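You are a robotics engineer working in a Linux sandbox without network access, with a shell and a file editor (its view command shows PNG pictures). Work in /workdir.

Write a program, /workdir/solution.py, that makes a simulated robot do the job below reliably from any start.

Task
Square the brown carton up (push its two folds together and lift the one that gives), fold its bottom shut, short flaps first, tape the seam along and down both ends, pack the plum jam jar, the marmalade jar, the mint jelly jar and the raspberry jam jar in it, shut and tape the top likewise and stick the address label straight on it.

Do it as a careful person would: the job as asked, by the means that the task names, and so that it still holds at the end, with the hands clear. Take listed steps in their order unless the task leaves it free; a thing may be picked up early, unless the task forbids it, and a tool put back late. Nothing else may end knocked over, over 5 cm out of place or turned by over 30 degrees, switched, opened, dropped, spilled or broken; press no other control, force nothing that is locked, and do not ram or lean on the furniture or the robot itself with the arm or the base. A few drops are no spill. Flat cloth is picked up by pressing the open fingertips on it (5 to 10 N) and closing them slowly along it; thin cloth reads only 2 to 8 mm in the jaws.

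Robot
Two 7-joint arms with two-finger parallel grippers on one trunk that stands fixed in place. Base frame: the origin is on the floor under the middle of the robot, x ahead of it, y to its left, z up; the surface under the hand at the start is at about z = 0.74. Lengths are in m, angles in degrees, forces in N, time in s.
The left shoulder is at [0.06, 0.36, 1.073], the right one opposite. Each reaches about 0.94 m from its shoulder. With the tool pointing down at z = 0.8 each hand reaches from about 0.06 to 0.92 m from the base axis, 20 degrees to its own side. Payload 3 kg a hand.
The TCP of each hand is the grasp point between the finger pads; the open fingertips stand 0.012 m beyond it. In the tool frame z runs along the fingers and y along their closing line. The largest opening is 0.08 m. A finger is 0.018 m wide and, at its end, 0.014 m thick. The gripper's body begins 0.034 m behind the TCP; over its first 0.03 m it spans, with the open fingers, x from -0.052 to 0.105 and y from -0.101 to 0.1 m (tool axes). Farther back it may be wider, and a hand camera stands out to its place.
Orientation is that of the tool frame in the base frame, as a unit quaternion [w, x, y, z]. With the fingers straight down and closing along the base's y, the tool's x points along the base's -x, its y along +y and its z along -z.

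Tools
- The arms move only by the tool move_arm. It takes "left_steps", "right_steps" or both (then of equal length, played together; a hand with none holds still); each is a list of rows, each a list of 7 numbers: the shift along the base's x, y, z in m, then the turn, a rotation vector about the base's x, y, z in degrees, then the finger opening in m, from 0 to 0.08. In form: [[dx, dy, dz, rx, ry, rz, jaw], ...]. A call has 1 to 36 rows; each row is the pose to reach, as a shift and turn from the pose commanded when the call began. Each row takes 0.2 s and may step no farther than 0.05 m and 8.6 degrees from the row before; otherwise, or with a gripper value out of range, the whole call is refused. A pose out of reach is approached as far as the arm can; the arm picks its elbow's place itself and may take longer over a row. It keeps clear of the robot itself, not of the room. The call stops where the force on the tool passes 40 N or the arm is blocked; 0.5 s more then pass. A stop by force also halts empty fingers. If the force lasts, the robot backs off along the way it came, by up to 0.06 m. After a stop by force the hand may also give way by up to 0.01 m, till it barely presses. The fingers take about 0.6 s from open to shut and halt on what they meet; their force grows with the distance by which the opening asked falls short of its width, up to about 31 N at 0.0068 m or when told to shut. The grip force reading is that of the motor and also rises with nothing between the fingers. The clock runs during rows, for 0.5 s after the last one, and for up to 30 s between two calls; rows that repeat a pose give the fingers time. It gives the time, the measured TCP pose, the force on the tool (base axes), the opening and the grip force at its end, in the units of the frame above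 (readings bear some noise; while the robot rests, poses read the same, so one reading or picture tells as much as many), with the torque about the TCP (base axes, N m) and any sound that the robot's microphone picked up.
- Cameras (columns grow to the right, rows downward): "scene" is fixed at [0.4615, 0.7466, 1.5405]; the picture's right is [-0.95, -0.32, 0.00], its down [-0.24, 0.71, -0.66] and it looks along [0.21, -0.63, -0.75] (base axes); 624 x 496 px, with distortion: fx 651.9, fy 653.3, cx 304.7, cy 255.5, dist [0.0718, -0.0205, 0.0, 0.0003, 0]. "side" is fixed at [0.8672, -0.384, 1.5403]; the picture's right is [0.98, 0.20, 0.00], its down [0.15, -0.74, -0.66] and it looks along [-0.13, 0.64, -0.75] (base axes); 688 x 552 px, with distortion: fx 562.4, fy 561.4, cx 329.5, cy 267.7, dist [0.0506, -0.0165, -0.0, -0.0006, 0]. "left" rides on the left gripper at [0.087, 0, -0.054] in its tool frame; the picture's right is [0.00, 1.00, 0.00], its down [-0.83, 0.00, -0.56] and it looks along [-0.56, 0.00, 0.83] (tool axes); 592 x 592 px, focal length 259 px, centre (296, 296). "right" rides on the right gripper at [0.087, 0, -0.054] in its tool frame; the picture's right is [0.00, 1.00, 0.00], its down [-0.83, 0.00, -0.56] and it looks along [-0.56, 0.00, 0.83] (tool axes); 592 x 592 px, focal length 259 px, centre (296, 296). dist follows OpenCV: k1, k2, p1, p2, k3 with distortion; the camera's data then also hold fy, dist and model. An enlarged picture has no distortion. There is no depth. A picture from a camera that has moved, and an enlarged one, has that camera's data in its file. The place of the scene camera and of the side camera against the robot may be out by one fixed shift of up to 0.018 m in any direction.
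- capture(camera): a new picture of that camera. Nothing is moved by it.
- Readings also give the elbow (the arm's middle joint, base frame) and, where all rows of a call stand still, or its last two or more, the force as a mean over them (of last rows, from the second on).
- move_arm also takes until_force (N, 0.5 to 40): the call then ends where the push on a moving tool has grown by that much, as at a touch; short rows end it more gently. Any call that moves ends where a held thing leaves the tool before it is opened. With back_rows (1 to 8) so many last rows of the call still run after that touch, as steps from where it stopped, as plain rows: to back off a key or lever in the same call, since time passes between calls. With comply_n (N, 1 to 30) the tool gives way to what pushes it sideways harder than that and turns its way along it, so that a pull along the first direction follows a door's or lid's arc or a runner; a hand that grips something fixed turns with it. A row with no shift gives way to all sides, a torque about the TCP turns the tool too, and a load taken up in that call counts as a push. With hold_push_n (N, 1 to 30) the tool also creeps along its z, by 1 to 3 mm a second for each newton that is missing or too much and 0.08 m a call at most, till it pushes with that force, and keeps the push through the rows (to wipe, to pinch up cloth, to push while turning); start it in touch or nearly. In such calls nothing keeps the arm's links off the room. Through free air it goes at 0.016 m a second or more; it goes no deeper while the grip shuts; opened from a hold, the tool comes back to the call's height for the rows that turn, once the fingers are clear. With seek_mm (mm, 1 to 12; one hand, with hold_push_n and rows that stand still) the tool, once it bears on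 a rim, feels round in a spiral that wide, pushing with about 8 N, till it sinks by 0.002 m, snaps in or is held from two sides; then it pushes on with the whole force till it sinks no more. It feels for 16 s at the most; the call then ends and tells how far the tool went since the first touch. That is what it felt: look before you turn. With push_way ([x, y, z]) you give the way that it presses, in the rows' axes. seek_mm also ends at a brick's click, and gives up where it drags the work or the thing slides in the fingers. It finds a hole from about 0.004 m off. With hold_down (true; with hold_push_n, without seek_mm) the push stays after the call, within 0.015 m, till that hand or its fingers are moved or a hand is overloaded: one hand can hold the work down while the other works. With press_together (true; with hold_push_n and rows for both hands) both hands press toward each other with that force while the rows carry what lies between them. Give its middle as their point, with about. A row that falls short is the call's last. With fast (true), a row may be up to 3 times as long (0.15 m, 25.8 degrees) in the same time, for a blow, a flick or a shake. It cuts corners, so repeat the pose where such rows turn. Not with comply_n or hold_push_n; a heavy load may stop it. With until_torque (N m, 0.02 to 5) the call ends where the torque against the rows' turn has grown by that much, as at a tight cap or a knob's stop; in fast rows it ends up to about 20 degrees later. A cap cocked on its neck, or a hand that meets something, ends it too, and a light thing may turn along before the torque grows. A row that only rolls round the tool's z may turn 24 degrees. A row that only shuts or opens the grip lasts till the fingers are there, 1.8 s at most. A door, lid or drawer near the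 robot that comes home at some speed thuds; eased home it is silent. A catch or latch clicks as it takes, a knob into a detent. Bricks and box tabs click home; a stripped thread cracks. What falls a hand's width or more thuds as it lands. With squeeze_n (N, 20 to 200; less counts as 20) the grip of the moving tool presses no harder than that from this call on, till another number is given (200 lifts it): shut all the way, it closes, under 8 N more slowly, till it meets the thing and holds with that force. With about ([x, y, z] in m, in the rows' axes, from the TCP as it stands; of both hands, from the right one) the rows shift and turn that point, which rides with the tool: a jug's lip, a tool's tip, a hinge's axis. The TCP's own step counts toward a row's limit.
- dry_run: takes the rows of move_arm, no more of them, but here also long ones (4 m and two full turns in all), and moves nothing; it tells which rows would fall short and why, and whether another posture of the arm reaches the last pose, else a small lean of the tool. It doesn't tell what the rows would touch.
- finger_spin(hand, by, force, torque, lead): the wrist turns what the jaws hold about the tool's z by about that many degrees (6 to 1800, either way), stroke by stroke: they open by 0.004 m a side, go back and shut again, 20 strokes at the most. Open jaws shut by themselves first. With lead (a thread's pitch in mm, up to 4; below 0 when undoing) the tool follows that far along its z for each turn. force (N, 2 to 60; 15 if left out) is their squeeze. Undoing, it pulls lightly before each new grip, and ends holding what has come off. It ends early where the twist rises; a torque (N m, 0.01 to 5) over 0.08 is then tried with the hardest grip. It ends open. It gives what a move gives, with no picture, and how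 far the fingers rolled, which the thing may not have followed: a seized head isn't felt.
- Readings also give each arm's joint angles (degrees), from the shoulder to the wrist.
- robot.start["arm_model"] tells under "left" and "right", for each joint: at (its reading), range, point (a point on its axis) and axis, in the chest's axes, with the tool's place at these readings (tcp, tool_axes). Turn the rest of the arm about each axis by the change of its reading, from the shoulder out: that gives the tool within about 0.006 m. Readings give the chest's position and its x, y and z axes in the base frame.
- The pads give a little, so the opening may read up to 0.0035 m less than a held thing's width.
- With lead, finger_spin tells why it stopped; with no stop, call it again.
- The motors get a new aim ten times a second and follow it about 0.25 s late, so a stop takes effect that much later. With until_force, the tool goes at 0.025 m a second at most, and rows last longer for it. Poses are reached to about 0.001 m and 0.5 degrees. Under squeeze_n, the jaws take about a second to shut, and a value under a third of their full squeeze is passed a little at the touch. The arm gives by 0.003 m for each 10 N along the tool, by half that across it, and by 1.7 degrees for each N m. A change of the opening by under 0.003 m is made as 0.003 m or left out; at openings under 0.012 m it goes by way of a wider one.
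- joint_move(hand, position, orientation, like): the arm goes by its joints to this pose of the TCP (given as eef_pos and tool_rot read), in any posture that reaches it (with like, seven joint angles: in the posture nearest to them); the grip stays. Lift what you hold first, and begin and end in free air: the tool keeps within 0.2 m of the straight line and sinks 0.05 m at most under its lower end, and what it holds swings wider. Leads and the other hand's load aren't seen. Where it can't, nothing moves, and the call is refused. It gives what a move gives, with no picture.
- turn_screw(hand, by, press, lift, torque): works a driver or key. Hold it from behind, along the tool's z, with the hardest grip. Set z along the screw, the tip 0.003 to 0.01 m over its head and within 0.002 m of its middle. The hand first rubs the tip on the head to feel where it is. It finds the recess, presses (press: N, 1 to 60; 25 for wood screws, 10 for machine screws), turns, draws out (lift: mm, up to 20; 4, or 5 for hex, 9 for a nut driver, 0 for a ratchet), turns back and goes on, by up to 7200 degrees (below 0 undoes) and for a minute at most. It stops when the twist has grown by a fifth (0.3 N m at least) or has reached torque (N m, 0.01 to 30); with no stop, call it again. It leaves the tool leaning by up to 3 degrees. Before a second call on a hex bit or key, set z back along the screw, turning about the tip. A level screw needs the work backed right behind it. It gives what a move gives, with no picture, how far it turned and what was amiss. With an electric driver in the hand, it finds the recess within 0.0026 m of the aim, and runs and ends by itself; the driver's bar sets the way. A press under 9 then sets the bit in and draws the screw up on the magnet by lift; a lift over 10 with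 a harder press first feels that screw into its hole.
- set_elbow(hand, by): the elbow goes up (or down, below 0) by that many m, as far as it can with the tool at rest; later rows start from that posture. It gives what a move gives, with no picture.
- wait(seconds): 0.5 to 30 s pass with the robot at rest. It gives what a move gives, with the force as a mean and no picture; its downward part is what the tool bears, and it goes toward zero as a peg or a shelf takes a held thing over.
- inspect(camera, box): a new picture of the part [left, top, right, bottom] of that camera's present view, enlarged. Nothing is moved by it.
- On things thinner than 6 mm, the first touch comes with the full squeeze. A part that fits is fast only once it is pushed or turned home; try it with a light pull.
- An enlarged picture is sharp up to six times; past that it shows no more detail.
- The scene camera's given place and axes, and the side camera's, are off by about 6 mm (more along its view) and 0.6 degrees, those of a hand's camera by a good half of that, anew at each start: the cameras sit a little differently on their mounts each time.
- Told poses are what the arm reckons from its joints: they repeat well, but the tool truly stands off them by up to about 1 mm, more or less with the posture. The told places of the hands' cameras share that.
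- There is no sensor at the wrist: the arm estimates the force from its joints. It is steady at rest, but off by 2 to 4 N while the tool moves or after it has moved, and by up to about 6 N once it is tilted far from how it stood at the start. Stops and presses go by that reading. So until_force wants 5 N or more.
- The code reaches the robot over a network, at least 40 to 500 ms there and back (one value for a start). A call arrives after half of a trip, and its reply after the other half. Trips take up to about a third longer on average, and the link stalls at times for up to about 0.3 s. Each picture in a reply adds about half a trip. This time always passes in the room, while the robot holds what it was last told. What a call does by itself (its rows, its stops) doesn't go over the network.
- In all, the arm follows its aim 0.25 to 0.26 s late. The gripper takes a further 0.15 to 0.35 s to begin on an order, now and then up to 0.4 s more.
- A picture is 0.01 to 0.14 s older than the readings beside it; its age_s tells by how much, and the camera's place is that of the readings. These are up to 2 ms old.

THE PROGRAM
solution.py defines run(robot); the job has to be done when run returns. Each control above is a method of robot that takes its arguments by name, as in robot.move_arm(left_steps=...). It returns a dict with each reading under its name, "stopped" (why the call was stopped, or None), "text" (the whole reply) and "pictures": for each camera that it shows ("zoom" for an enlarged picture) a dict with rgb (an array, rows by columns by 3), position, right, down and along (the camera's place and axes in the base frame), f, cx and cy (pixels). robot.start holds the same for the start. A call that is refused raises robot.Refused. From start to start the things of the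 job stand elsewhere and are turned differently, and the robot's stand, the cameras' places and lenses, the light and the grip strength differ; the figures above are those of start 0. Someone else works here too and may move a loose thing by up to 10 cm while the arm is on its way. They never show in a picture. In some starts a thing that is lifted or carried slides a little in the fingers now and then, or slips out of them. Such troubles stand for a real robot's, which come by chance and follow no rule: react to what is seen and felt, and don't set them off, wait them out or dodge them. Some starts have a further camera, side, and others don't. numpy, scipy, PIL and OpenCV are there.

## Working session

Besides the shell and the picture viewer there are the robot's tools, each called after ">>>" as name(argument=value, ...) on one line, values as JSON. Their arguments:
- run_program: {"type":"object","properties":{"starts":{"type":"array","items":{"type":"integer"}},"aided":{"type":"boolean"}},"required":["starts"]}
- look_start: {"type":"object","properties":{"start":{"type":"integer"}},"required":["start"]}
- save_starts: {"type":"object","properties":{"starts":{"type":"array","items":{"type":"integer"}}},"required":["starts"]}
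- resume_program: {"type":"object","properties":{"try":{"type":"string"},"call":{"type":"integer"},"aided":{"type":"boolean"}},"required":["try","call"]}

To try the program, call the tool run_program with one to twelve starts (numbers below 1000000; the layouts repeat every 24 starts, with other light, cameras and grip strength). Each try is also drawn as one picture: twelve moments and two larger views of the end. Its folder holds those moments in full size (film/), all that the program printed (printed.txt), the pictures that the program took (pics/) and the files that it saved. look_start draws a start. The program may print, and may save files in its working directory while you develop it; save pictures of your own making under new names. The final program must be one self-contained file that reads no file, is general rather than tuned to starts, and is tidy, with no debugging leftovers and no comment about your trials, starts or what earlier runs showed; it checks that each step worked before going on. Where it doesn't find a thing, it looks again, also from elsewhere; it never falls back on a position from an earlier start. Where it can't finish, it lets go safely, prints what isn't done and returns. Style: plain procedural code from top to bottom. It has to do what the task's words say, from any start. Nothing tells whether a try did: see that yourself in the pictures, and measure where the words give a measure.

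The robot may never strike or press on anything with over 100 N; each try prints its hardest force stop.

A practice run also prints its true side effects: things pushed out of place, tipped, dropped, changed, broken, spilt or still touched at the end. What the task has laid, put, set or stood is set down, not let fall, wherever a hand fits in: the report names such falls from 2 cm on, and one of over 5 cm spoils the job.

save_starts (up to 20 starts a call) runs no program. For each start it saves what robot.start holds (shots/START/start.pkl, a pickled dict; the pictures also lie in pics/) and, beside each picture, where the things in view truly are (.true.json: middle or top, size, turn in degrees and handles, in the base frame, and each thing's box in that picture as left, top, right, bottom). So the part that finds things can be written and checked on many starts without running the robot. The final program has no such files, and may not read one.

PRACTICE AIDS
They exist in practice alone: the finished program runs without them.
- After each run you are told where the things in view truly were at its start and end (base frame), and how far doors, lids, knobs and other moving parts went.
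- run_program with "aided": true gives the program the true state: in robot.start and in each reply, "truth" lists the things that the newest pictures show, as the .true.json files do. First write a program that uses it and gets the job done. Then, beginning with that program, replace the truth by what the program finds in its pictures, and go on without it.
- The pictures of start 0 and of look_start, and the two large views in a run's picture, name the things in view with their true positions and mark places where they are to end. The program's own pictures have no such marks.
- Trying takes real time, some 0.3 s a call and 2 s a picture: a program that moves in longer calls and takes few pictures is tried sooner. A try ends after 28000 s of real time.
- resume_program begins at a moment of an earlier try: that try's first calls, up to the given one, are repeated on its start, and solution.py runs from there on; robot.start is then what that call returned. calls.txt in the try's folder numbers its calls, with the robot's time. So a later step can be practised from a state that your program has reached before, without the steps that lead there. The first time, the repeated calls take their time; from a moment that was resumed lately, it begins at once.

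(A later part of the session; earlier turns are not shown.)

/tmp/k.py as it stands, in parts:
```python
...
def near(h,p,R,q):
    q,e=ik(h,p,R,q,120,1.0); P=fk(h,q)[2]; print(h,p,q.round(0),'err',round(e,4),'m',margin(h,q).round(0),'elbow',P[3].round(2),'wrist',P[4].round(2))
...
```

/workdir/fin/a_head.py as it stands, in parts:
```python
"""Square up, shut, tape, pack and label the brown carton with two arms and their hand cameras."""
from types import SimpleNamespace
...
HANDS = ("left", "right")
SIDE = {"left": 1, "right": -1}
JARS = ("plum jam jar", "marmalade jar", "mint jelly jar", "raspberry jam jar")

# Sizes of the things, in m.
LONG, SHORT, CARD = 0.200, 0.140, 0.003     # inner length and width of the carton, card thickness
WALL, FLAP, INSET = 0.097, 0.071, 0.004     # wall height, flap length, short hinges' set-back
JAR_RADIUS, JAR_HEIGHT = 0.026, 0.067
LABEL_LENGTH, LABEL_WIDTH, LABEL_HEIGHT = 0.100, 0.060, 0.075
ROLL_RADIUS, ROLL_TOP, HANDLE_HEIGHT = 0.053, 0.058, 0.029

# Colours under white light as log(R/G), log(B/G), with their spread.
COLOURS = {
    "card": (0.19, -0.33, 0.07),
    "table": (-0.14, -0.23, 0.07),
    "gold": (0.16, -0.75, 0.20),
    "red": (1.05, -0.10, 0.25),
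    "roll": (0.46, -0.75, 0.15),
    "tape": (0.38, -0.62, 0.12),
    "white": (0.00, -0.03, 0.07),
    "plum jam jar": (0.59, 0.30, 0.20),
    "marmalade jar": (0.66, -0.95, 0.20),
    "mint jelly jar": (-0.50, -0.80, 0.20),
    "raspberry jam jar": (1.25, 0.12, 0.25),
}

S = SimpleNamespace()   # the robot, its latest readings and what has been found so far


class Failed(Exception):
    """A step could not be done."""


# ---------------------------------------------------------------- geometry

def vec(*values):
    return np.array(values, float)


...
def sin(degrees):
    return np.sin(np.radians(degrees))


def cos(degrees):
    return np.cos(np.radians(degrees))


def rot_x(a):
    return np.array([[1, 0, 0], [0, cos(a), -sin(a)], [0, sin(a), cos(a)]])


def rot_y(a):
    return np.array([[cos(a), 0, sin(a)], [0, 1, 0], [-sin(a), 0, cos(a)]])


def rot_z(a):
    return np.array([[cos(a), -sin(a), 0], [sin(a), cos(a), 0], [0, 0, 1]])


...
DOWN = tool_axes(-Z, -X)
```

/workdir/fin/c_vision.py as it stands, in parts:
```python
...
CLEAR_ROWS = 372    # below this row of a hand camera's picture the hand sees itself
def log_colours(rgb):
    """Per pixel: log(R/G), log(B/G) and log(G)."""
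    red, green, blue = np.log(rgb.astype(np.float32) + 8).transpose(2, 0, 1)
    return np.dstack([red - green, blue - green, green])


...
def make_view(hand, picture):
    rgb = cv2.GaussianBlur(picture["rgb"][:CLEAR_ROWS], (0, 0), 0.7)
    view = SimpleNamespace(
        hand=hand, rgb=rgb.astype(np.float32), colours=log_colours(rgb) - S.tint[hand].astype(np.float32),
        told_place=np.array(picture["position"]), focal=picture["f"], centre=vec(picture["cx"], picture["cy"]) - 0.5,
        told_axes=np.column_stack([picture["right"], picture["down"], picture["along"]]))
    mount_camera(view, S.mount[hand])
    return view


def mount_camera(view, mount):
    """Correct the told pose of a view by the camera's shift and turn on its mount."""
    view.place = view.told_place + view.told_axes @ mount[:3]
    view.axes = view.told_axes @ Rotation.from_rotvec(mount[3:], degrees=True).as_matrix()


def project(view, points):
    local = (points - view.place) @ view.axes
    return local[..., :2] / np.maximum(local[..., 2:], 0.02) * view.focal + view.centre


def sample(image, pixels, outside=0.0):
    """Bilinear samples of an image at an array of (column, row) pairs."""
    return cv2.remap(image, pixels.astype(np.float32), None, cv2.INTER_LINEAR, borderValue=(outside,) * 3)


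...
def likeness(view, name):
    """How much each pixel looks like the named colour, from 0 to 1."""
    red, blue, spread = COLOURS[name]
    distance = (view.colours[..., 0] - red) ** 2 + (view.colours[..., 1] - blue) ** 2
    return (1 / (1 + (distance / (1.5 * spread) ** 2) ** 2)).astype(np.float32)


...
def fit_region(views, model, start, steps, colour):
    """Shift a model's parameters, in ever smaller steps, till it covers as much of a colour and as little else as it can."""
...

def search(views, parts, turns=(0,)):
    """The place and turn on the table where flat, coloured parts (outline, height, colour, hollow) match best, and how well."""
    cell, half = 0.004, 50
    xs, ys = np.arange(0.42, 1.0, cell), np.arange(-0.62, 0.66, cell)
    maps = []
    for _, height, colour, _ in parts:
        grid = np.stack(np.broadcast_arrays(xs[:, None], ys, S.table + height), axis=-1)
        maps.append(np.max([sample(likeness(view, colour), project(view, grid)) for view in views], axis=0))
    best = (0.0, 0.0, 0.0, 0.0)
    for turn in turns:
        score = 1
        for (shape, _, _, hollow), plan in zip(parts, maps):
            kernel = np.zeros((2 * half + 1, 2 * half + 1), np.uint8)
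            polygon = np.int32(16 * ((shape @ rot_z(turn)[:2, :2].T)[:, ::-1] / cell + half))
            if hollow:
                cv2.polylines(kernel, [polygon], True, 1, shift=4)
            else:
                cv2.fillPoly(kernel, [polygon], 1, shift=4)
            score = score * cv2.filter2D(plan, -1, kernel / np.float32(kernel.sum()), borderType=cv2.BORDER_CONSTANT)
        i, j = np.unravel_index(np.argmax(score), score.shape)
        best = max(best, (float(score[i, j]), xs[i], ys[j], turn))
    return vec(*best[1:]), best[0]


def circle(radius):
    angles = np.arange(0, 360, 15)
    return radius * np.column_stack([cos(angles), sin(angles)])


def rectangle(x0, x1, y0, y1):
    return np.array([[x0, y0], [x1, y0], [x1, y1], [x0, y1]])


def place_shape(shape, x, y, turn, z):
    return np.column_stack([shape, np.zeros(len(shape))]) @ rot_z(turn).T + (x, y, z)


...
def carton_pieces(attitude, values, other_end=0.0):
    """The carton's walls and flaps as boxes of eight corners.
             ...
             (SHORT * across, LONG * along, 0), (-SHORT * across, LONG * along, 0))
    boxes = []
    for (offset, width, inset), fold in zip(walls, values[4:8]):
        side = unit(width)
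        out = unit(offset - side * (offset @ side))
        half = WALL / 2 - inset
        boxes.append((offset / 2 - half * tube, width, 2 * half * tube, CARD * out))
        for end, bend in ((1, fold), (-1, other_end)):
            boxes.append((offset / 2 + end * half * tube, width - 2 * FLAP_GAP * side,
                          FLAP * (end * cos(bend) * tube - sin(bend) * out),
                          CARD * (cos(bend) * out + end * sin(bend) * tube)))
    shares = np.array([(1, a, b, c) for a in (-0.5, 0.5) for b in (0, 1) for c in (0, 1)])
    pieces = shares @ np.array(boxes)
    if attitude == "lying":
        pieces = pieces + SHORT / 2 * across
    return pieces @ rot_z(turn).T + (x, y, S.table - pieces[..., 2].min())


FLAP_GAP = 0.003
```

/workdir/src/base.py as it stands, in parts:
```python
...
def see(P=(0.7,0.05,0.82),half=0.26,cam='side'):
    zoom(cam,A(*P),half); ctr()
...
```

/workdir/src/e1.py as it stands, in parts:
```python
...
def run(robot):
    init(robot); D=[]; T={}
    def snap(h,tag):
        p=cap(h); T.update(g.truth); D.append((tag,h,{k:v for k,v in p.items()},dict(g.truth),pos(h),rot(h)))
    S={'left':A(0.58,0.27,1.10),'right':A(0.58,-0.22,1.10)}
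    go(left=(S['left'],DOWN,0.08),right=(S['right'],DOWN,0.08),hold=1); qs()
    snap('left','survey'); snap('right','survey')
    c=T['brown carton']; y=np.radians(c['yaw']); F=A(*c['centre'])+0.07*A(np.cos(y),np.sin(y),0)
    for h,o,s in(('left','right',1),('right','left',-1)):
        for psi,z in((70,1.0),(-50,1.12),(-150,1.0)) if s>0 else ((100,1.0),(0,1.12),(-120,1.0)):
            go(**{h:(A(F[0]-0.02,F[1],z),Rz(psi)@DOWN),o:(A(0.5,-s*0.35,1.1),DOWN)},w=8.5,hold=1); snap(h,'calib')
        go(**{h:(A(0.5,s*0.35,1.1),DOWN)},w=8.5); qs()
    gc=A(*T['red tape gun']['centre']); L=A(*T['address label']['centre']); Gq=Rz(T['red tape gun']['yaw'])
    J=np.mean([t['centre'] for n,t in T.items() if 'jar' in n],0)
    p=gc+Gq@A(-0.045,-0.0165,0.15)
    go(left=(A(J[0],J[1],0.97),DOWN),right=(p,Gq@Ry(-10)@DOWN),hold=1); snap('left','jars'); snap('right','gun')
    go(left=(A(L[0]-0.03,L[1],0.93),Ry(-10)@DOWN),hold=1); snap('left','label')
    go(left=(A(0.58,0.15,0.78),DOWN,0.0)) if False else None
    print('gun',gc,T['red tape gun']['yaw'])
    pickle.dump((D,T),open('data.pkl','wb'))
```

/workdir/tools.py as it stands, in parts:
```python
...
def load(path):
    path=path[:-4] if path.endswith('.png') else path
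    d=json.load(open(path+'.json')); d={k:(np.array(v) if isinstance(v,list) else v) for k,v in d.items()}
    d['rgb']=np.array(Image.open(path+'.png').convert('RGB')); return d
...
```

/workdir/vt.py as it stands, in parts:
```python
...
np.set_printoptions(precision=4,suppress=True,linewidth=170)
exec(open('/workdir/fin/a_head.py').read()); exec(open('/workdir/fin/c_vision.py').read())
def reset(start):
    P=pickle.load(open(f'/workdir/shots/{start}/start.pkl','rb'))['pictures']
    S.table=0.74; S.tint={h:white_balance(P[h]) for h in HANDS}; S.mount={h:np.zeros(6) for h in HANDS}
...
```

```bash
cd /workdir; python3 - <<'E'
import re
s=open('fin/a_head.py').read()
a=s.index('# Sizes of'); b=s.index('S = Simple')
s=s[:a]+'''# Sizes of the things, in m.
LONG, SHORT, CARD = 0.200, 0.140, 0.003     # the carton's inner length and width, the card's thickness
WALL, FLAP = 0.096, 0.071                   # the walls' height, the flaps' length
INSET, FLAP_GAP = 0.0035, 0.003             # set-back of the short flaps' creases and of all flaps' sides
FLAT_ANGLE = 2.7                            # degrees between the walls of the flat carton
JAR_RADIUS, JAR_HEIGHT, LID_SPOT = 0.026, 0.067, 0.021
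LABEL_LENGTH, LABEL_WIDTH, FEEDER_HEIGHT = 0.100, 0.060, 0.075

# The tape gun as it lies, from the middle of its roll: x toward the roller, z from the table.
ROLL_RADIUS, HUB_RADIUS, ROLL_TOP = 0.053, 0.036, 0.058
HANDLE_ENDS, HANDLE_SIDES, HANDLE_TOP = (-0.186, -0.062), (-0.0375, -0.017), 0.045
GUN_GRIP = (-0.0795, -0.027, 0.029)
ROLLER = (-0.1865, -0.034, 0.0)             # the roller in the tool frame, with the gun in the hand

# Colours under white light: log(R/G), log(B/G), their spread, and the range of log brightness against the picture's.
COLOURS = {
    "card": (0.19, -0.33, 0.07, -9, 9),
    "table": (-0.14, -0.23, 0.07, -9, 9),
    "gold": (0.13, -0.48, 0.12, -9, 9),
    "red": (1.01, -0.12, 0.20, -9, 9),
    "roll": (0.38, -0.70, 0.12, -9, 9),
    "tape": (0.38, -0.62, 0.11, -9, 9),
    "paper": (0.00, -0.04, 0.07, 0.1, 9),
    "feeder": (-0.04, 0.06, 0.10, -9, -0.45),
    "plum jam jar": (0.59, 0.31, 0.18, -9, 9),
    "marmalade jar": (0.66, -0.93, 0.15, -9, 9),
    "mint jelly jar": (-0.50, -0.77, 0.18, -9, 9),
    "raspberry jam jar": (1.20, 0.12, 0.20, -9, 9),
}

'''+s[b:]
open('fin/a_head.py','w').write(s)
s=open('fin/c_vision.py').read()
s=s.replace('''    rgb = cv2.GaussianBlur(picture["rgb"][:CLEAR_ROWS], (0, 0), 0.7)
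    view = SimpleNamespace(
        hand=hand, rgb=rgb.astype(np.float32), colours=log_colours(rgb) - S.tint[hand].astype(np.float32),
''','''    rgb = cv2.GaussianBlur(picture["rgb"][:CLEAR_ROWS], (0, 0), 0.7)
    colours = log_colours(rgb) - S.tint[hand].astype(np.float32)
    colours[..., 2] -= np.median(colours[..., 2])
    view = SimpleNamespace(
        hand=hand, rgb=rgb.astype(np.float32), colours=colours,
''')
s=s.replace('''    red, blue, spread = COLOURS[name]
    distance = (view.colours[..., 0] - red) ** 2 + (view.colours[..., 1] - blue) ** 2
''','''    red, blue, spread, darkest, brightest = COLOURS[name]
    light = view.colours[..., 2]
    distance = ((view.colours[..., 0] - red) ** 2 + (view.colours[..., 1] - blue) ** 2
                + (light - np.clip(light, darkest, brightest)) ** 2)
''')
s=s.replace('''            boxes.append((offset / 2 + end * half * tube, width - 2 * FLAP_GAP * side,
                          FLAP * (end * cos(bend) * tube - sin(bend) * out),
                          CARD * (cos(bend) * out + end * sin(bend) * tube)))
''','''            thickness = CARD * (cos(bend) * out + end * sin(bend) * tube)
            boxes.append(((offset + CARD * out - thickness) / 2 + end * half * tube, width - 2 * FLAP_GAP * side,
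                          FLAP * (end * cos(bend) * tube - sin(bend) * out), thickness))
''').replace('''

FLAP_GAP = 0.003
''','\n\n')
open('fin/c_vision.py','w').write(s)
E
cat > fin/b_motion.py <<'E'
# ---------------------------------------------------------------- moving the arms
# A pose is (position, orientation, opening); a part that is None or left out stays as it is.

# Arm postures, as joint angles, for a hand that points down with its camera toward the robot, outward or away.
CAMERA_NEAR = (5, 0, 5, 118, 0, 62, 10)
CAMERA_OUT = (5, 10, 8, 105, 15, 62, -85)
CAMERA_FAR = (20, 25, 10, 100, 0, 50, -140)


def position(hand):
    return np.array(S.reading[hand + "_eef_pos"])


def orientation(hand):
    return Rotation.from_quat(np.roll(S.reading[hand + "_tool_rot"], -1)).as_matrix()


def opening(hand):
    return S.reading[hand + "_width"]


def reset_aim(hand):
    """The arm drops its commanded pose for the measured one after a stop; keep in step with it."""
    S.aim[hand] = (position(hand), orientation(hand), S.aim[hand][2])


def turn_between(a, b):
    return Rotation.from_matrix(b @ a.T).as_rotvec(degrees=True)


def rows_through(targets, step, turn):
    """Per hand, the poses in small steps along straight lines through its targets; the hands keep in time."""
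    rows = {hand: [S.aim[hand]] for hand in targets}
    for k in range(max(map(len, targets.values()))):
        legs = {}
        for hand, poses in targets.items():
            old, new = rows[hand][-1], tuple(poses[min(k, len(poses) - 1)]) + (None, None)
            new = [was if wanted is None else wanted for was, wanted in zip(old, new)]
            legs[hand] = (old, new[0] - old[0], turn_between(old[1], new[1]), new[2])
        count = int(np.ceil(max(max(np.linalg.norm(shift) / step, np.linalg.norm(spin) / turn, 1) - 1e-9
                                for _, shift, spin, _ in legs.values())))
        for hand, (old, shift, spin, jaws) in legs.items():
            for share in np.arange(1, count + 1) / count:
                spun = Rotation.from_rotvec(share * spin, degrees=True).as_matrix()
                rows[hand].append((old[0] + share * shift, spun @ old[1], jaws))
    return {hand: poses[1:] for hand, poses in rows.items()}


def move(left=None, right=None, step=0.045, turn=8, hold=0, exact=True, **options):
    """Take one or both hands to a pose, or through a list of poses; gives the reply.

    step and turn: the most per row. hold: rows to stand still at the end. exact: falling short is a failure.
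    """
    targets = {hand: poses if isinstance(poses, list) else [poses]
               for hand, poses in zip(HANDS, (left, right)) if poses is not None}
    rows = {hand: poses + poses[-1:] * hold for hand, poses in rows_through(targets, step, turn).items()}
    while any(rows.values()):
        steps = {hand + "_steps": [[*map(float, p - S.aim[hand][0]), *map(float, turn_between(S.aim[hand][1], r)), float(j)]
                                   for p, r, j in poses[:36]] for hand, poses in rows.items()}
        S.reading = S.robot.move_arm(**steps, **options)
        for hand, poses in rows.items():
            S.aim[hand], rows[hand] = poses[:36][-1], poses[36:]
        if S.reading["stopped"]:
            for hand in HANDS:
                reset_aim(hand)
            if "until_force" in options and "as was asked" in S.reading["stopped"]:
                break
            raise Failed(S.reading["stopped"])
        for hand in rows:
            if hand + " hand out of reach" in S.reading["text"]:
                short = np.linalg.norm(position(hand) - S.aim[hand][0])
                reset_aim(hand)
                if exact and short > 0.015:
                    raise Failed(f"the {hand} hand cannot reach its pose")
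    return S.reading


def move_hand(hand, poses, **options):
    return move(**{hand: poses}, **options)


def move_both(poses_of, **options):
    """poses_of(side) gives the poses of the left (1) and of the right (-1) hand."""
    return move(poses_of(1), poses_of(-1), **options)


def set_jaws(hand, width):
    move_hand(hand, (None, None, width), hold=2)


def shifted(hand, *shift):
    return (S.aim[hand][0] + vec(*shift),)


def above(pose, height):
    return (pose[0] + height * Z, *pose[1:])


def wait(seconds):
    S.reading = S.robot.wait(seconds=seconds)


def swing(hand, pose, posture):
    """Go through free air to a pose by the joints, ending near the given posture."""
    quaternion = np.roll(Rotation.from_matrix(pose[1]).as_quat(), 1)
    try:
        S.reading = S.robot.joint_move(hand=hand, position=pose[0].tolist(), orientation=quaternion.tolist(),
                                       like=list(posture))
    except S.robot.Refused as refusal:
        raise Failed(f"the {hand} arm cannot change its posture: {refusal}") from None
    reset_aim(hand)
    if S.reading["stopped"]:
        raise Failed(S.reading["stopped"])


def travel(poses, posture):
    """Take hands that are in free air to their poses: straight if they are near the posture, else by the joints."""
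    for hand, pose in poses.items():
        off = np.abs(np.array(S.reading[hand + "_joint angles"]) - posture)
        if off[:6].max() > 45 or off[6] > 130:
            swing(hand, pose, posture)
    move(**poses, hold=1, exact=False)


def withdraw(*hands):
    """Lift hands straight up, then out to their own side, clear above everything on the table."""
    paths = {}
    for hand in hands:
        x, y, z = S.aim[hand][0]
        top = max(z, S.table + 0.36)
        paths[hand] = [(vec(x, y, min(top, z + 0.14)),),
                       (vec(min(x, S.edge + 0.11), SIDE[hand] * max(SIDE[hand] * y, 0.2), top),)]
    move(**paths, exact=False)


def park(*hands):
    withdraw(*hands)
    travel({hand: (vec(S.edge - 0.02, SIDE[hand] * 0.33, S.table + 0.37), DOWN, 0.08) for hand in hands}, CAMERA_NEAR)


def by_tip(point, axes, jaws, edge=0):
    """The pose that puts the fingertips at a point: their middle (0), their camera-side edge (1) or the other edge (-1)."""
    return point - axes @ vec(0.009 * edge, 0, 0.012), axes, jaws


def sideways(side, lean):
    """Pointing down, the camera to the left (1) or right (-1), leaning that way by some degrees."""
    return rot_x(-side * lean) @ rot_z(-side * 90) @ DOWN


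def endways(end, lean):
    """Pointing down, the camera away from the robot (1) or toward it (-1), leaning that way by some degrees."""
    return rot_y(end * lean) @ rot_z(90 + 90 * end) @ DOWN


E
cat > fin/d_find.py <<'E'
# ---------------------------------------------------------------- finding the things

def look(hand):
    return make_view(hand, S.robot.capture(camera=hand)["pictures"][hand])


def overviews(hands=HANDS):
    """Pictures of the table from above, taken from another place each time that more are asked for."""
    for x, y, z in ((0.04, 0.24, 0.36), (0.12, 0.36, 0.34), (0.0, 0.17, 0.44)):
        withdraw(*hands)
        travel({hand: (vec(S.edge + x, SIDE[hand] * y, S.table + z), DOWN, 0.08) for hand in hands}, CAMERA_NEAR)
        yield [look(hand) for hand in hands]


def see_edge(views):
    """How far ahead the table begins."""
    xs, ys = np.arange(0.35, 0.75, 0.002), np.arange(-0.5, 0.5, 0.01)
    grid = np.stack(np.broadcast_arrays(xs[:, None], ys, S.table), axis=-1)
    plan = np.max([sample(likeness(view, "table"), project(view, grid)) for view in views], axis=0).mean(axis=1)
    rise = plan[6:] - plan[:-6]
    if rise.max() < 0.3:
        return None

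    def model(values, view):
        return place_shape(rectangle(0, 2, -0.6, 0.6), values[0], 0, 0, S.table)[None]

    return fit_edges(views, model, [xs[np.argmax(rise) + 3]], [0.01], "table")[0][0]


def see_flat_carton(views):
    half = WALL / 2 + FLAP
    place, score = search(views, [(rectangle(-half, half, -LONG / 2 - SHORT, LONG / 2), 0.01, "card", False)],
                          range(-60, 61, 5))
    return vec(*place, FLAT_ANGLE, 0, 0, 0, 0) if score > 0.8 else None


def see_jar(views, name, floor=0.0, near=None):
    """The middle of a jar that stands on the table, or so much higher."""
    height = floor + JAR_HEIGHT
    place, score = search(views, [(circle(LID_SPOT - 0.004), height, name, False),
                                  (circle(LID_SPOT + 0.003), height, "gold", True)], near=near)
    if score < 0.3:
        return None

    def model(values, view):
        return place_shape(circle(LID_SPOT), *values, 0, S.table + height)[None]

    place, found = fit_edges(views, model, place[:2], [0.005, 0.005], name)
    return place if found > 0.6 else None


def see_gun(views):
    """The middle of the tape gun's roll, and the gun's turn."""
    handle = rectangle(*HANDLE_ENDS, *HANDLE_SIDES)
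    place, score = search(views, [(circle(HUB_RADIUS - 0.004), ROLL_TOP, "red", False),
                                  (circle(ROLL_RADIUS - 0.008), ROLL_TOP, "roll", True),
                                  (handle, HANDLE_TOP, "red", False)], range(-90, 91, 3))
    if score < 0.3:
        return None

    def model(values, view):
        bar = np.vstack([place_shape(handle, *values, S.table + z) for z in (HANDLE_TOP, HANDLE_TOP - 0.028)])
        return np.stack([place_shape(circle(HUB_RADIUS), *values, S.table + ROLL_TOP), np.tile(bar, (3, 1))])

    place, found = fit_edges(views, model, place, [0.005, 0.005, 3], "red")
    return place if found > 0.55 else None


def fit_label(views, place, z):
    def model(values, view):
        return place_shape(rectangle(-LABEL_LENGTH / 2, LABEL_LENGTH / 2, -LABEL_WIDTH / 2, LABEL_WIDTH / 2), *values, z)[None]

    place, found = fit_edges(views, model, place, [0.005, 0.005, 5], "paper")
    return place if found > 0.55 else None


def see_label(views):
    """The middle of the label on its feeder, and its turn; its x runs from the free end to the feeder."""
    x, y = LABEL_LENGTH / 2, LABEL_WIDTH / 2
    place, score = search(views, [(rectangle(-x, x, -y, y), FEEDER_HEIGHT, "paper", False),
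                                  (rectangle(x + 0.004, x + 0.02, -y, y), FEEDER_HEIGHT, "feeder", False),
                                  (rectangle(0, x, y + 0.003, y + 0.011), FEEDER_HEIGHT, "feeder", False),
                                  (rectangle(0, x, -y - 0.011, -y - 0.003), FEEDER_HEIGHT, "feeder", False)],
                          range(-90, 91, 5))
    return fit_label(views, place, S.table + FEEDER_HEIGHT) if score > 0.15 else None


def find(name, see, hands=HANDS):
    """Look for a thing from one place after another."""
    for views in overviews(hands):
        place = see(views)
        if place is not None:
            return place
    raise Failed(f"the {name} is nowhere to be seen")


def survey():
    """Find everything that the job needs."""
    seekers = {"table's edge": see_edge, "carton": see_flat_carton, "tape gun": see_gun, "label": see_label}
    seekers.update({name: lambda views, name=name: see_jar(views, name) for name in JARS})
    S.places = {}
    for views in overviews():
        for name in seekers.keys() - S.places.keys():
            place = seekers[name](views)
            if place is not None:
                S.places[name] = place
        if len(S.places) == len(seekers):
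            S.edge, S.carton = S.places.pop("table's edge"), S.places.pop("carton")
            return
    raise Failed("not found: " + ", ".join(sorted(seekers.keys() - S.places.keys())))


def side_views(x, y, rise=0.0):
    """A picture of a place from each side."""
    withdraw(*HANDS)
    travel({hand: (vec(x, y + side * 0.19, S.table + 0.36 + rise), sideways(side, 18), 0.08)
            for hand, side in SIDE.items()}, CAMERA_OUT)
    return [look(hand) for hand in HANDS]


def fit_carton(views, guess):
    """The carton's parameters near a guess, and the share of its outline that was found."""
    def model(values, view=None):
        return carton_pieces(S.attitude, values, S.other_end)

    loose = np.ones(4) if S.attitude == "standing" else np.zeros(4)
    values = fit_region(views, model, guess, [0.02, 0.02, 8, 0, 0, 0, 0, 0], "card")
    values = fit_region(views, model, values, [0.008, 0.008, 4, 8, *(40 * loose)], "card")
    return fit_edges(views, model, values, [0.005, 0.005, 3, 3, *(6 + 4 * loose)], "card")


def find_carton():
    """Measure the carton afresh, starting from how it is expected to be."""
    for shift, rise in ((0, 0), (0, 0.05), (-0.06, 0.08)):
        x, y = S.carton[:2]
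        views = side_views(min(x, S.edge + 0.14) + shift, y - (0.06 if S.attitude == "lying" else 0), rise)
        values, found = fit_carton(views, S.carton)
        if found > 0.6:
            S.carton = values
            return views
        S.carton[:2] = values[:2]
    raise Failed("the carton does not look as it should")


def calibrate():
    """Work out how each camera sits on its hand, from pictures of the flat carton with the hand turned several ways."""
    def model(values, view):
        first = 8 + 6 * HANDS.index(view.hand)
        mount_camera(view, values[first:first + 6])
        return carton_pieces("lying", values)[3:9]

    for _ in range(3):
        views = find_carton()
        x, y = S.carton[0], S.carton[1] - 0.07
        for ahead, height, turn, posture in ((0.07, 0.27, -165, CAMERA_FAR), (0.0, 0.25, -60, CAMERA_OUT),
                                             (0.0, 0.30, 15, CAMERA_NEAR)):
            travel({hand: (vec(x + ahead, y + side * 0.17, S.table + height), rot_z(side * turn) @ DOWN)
                    for hand, side in SIDE.items()}, posture)
            views += [look(hand) for hand in HANDS]
        values, found = fit_edges(views, model, [*S.carton[:3], FLAT_ANGLE, 0, 0, 0, 0, *np.zeros(12)],
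                                  [0.01, 0.01, 5, 0, 0, 0, 0, 0] + 2 * [0.003, 0.003, 0.003, 0.3, 0.3, 0.3],
                                  "card", (8, 5, 3, 3, 3))
        if found > 0.8:
            S.mount = {"left": values[8:14], "right": values[14:]}
            S.carton = values[:8]
            return
    raise Failed("the pictures of the flat carton do not agree")


E
python3 - <<'E'
s=open('/workdir/fin/c_vision.py').read()
s=s.replace('def search(views, parts, turns=(0,)):','def search(views, parts, turns=(0,), near=None):')
s=s.replace('''how well."""
    cell, half = 0.004, 50
    xs, ys = np.arange(0.42, 1.0, cell), np.arange(-0.62, 0.66, cell)
''','''how well.

    With near, only places within 0.12 m of that one count.
    """
    cell, half = 0.004, 70
    xs, ys = np.arange(0.42, 1.0, cell), np.arange(-0.62, 0.66, cell)
    allowed = 1 if near is None else np.hypot(xs[:, None] - near[0], ys - near[1]) < 0.12
''').replace("        score = 1\n","        score = allowed\n")
open('/workdir/fin/c_vision.py','w').write(s)
s=open('/workdir/vt.py').read()
s=s.replace("exec(open('/workdir/fin/c_vision.py').read())","[exec(open(f'/workdir/fin/{n}.py').read(),globals()) for n in('b_motion','c_vision','d_find')]")
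open('/workdir/vt.py','w').write(s)
E
cat > /tmp/t3.py <<'E'
exec(open('/workdir/vt.py').read())
_s=search; _f=fit_edges; L=[]
def search(*a,**k): r=_s(*a,**k); L.append(round(r[1],2)); return r
def fit_edges(*a,**k): r=_f(*a,**k); L.append(round(r[1],2)); return r
def rep(n,p,t): print('   ',n,None if p is None else ((np.array(p)-t)*[1000,1000,1][:len(t)]).round(1),L); L.clear()
for s in (3,9,10):
    reset(s); D,T=pickle.load(open(f'/workdir/runs/050_start{s}/data.pkl','rb'))
    V=[make_view(d[1],d[2]) for d in D]; t0=time.time()
    c=T['brown carton']; print(s,see_edge(V[:2]),L); L.clear()
    v=see_flat_carton(V[:2]); rep('flat',v[:3],[*c['centre'][:2],c['yaw']+90])
    def model(values, view):
        first = 8 + 6 * HANDS.index(view.hand); mount_camera(view, values[first:first + 6]); return carton_pieces("lying", values)[3:9]
    v,q=fit_edges(V[:8],model,[*v,*np.zeros(12)],[.01,.01,5,0,0,0,0,0]+[.003,.003,.003,.3,.3,.3]*2,'card',(8,5,3,3,3)); rep('cal',v[:3],[*c['centre'][:2],c['yaw']+90])
    S.mount={'left':v[8:14],'right':v[14:]}; V=[make_view(d[1],d[2]) for d in D]; print(see_edge(V[:2])); L.clear()
    for n in JARS:
        for W in(V[:2],V[8:9]): rep(n,see_jar(W,n),T[n]['centre'][:2])
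    t=T['red tape gun']; g=[*(vec(*t['centre'])+rot_z(t['yaw'])@vec(0.0345,0.0105,0))[:2],t['yaw']]
    for W in(V[:2],V[9:10]): rep('gun',see_gun(W),g)
    t=T['address label']
    for W in(V[:2],V[10:11]): rep('label',see_label(W),[*t['centre'][:2],t['yaw']+90])
    print(time.time()-t0)
E
python3 /tmp/t3.py | sed 's/np.float64//g'
```

```text
3 0.5360215413282303 [(0.52)]
    flat [ 2. -3. -1.] [0.98]
    cal [ 1.4  0.6 -0.3] [(0.96)]
0.5389452423367416
    plum jam jar [-0.1  0.2] [0.78, (1.0)]
    plum jam jar [-0.6  1. ] [0.63, (1.0)]
    marmalade jar [0.3 0.3] [0.71, (1.0)]
    marmalade jar [-0.5  0.7] [0.78, (1.0)]
    mint jelly jar [0. 1.] [0.6, (1.0)]
    mint jelly jar [-0.7  1.7] [0.77, (1.0)]
    raspberry jam jar [0.2 0.2] [0.62, (1.0)]
    raspberry jam jar [-0.5  0.9] [0.61, (1.0)]
    gun [ 1.2 -0.5  0.6] [0.77, (0.86)]
    gun [-2.  -0.9  0.5] [0.77, (0.96)]
    label [1.4 1.3 0.8] [0.75, (0.64)]
    label [-1.8  1.2 -0.5] [0.87, (0.78)]
2.460275888442993
9 0.5374778260100144 [(0.37)]
    flat [-2.  3.  0.] [0.98]
    cal [-0.6  0.6  0.2] [(0.98)]
0.5373113943889497
    plum jam jar [-0.6  0.3] [0.63, (1.0)]
    plum jam jar [-0.3  0.7] [0.79, (1.0)]
    marmalade jar [-0.7 -0.4] [0.63, (1.0)]
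    marmalade jar [-0.6  0. ] [0.63, (1.0)]
    mint jelly jar [-1.3  0.4] [0.57, (1.0)]
    mint jelly jar [-1.1  0.9] [0.57, (1.0)]
    raspberry jam jar [-1.1 -0.2] [0.66, (1.0)]
    raspberry jam jar [-0.5  0.4] [0.81, (1.0)]
    gun [-1.   1.9  1.1] [0.75, (0.87)]
    gun [-2.3 -0.7  0.2] [0.74, (0.92)]
    label [-1.7 -0.1  0.9] [0.64, (1.0)]
    label [-1.5  0.9  0. ] [0.86, (0.95)]
2.497714042663574
10 0.5360370958729124 [(0.16)]
    flat [-3.  3.  1.] [0.99]
    cal [-0.1  0.6  0.4] [(0.92)]
0.5376511816885265
    plum jam jar [-0.   0.6] [0.82, (1.0)]
    plum jam jar [-0.3  0.7] [0.75, (1.0)]
    marmalade jar [-0.3  0.5] [0.72, (1.0)]
    marmalade jar [-1.2  0.1] [0.71, (1.0)]
    mint jelly jar [-0.6  0. ] [0.68, (1.0)]
    mint jelly jar [-1.2  0. ] [0.67, (1.0)]
    raspberry jam jar [-0.4  0.3] [0.65, (1.0)]
    raspberry jam jar [-0.7  0.1] [0.79, (1.0)]
    gun [-2.7 -0.   0.1] [0.7, (0.95)]
    gun [-2.  -1.4  0.2] [0.68, (0.96)]
    label [0.8 0.8 1.5] [0.83, (0.71)]
    label [-1.6 -0.  -0.1] [0.87, (0.92)]
2.5706300735473633
```

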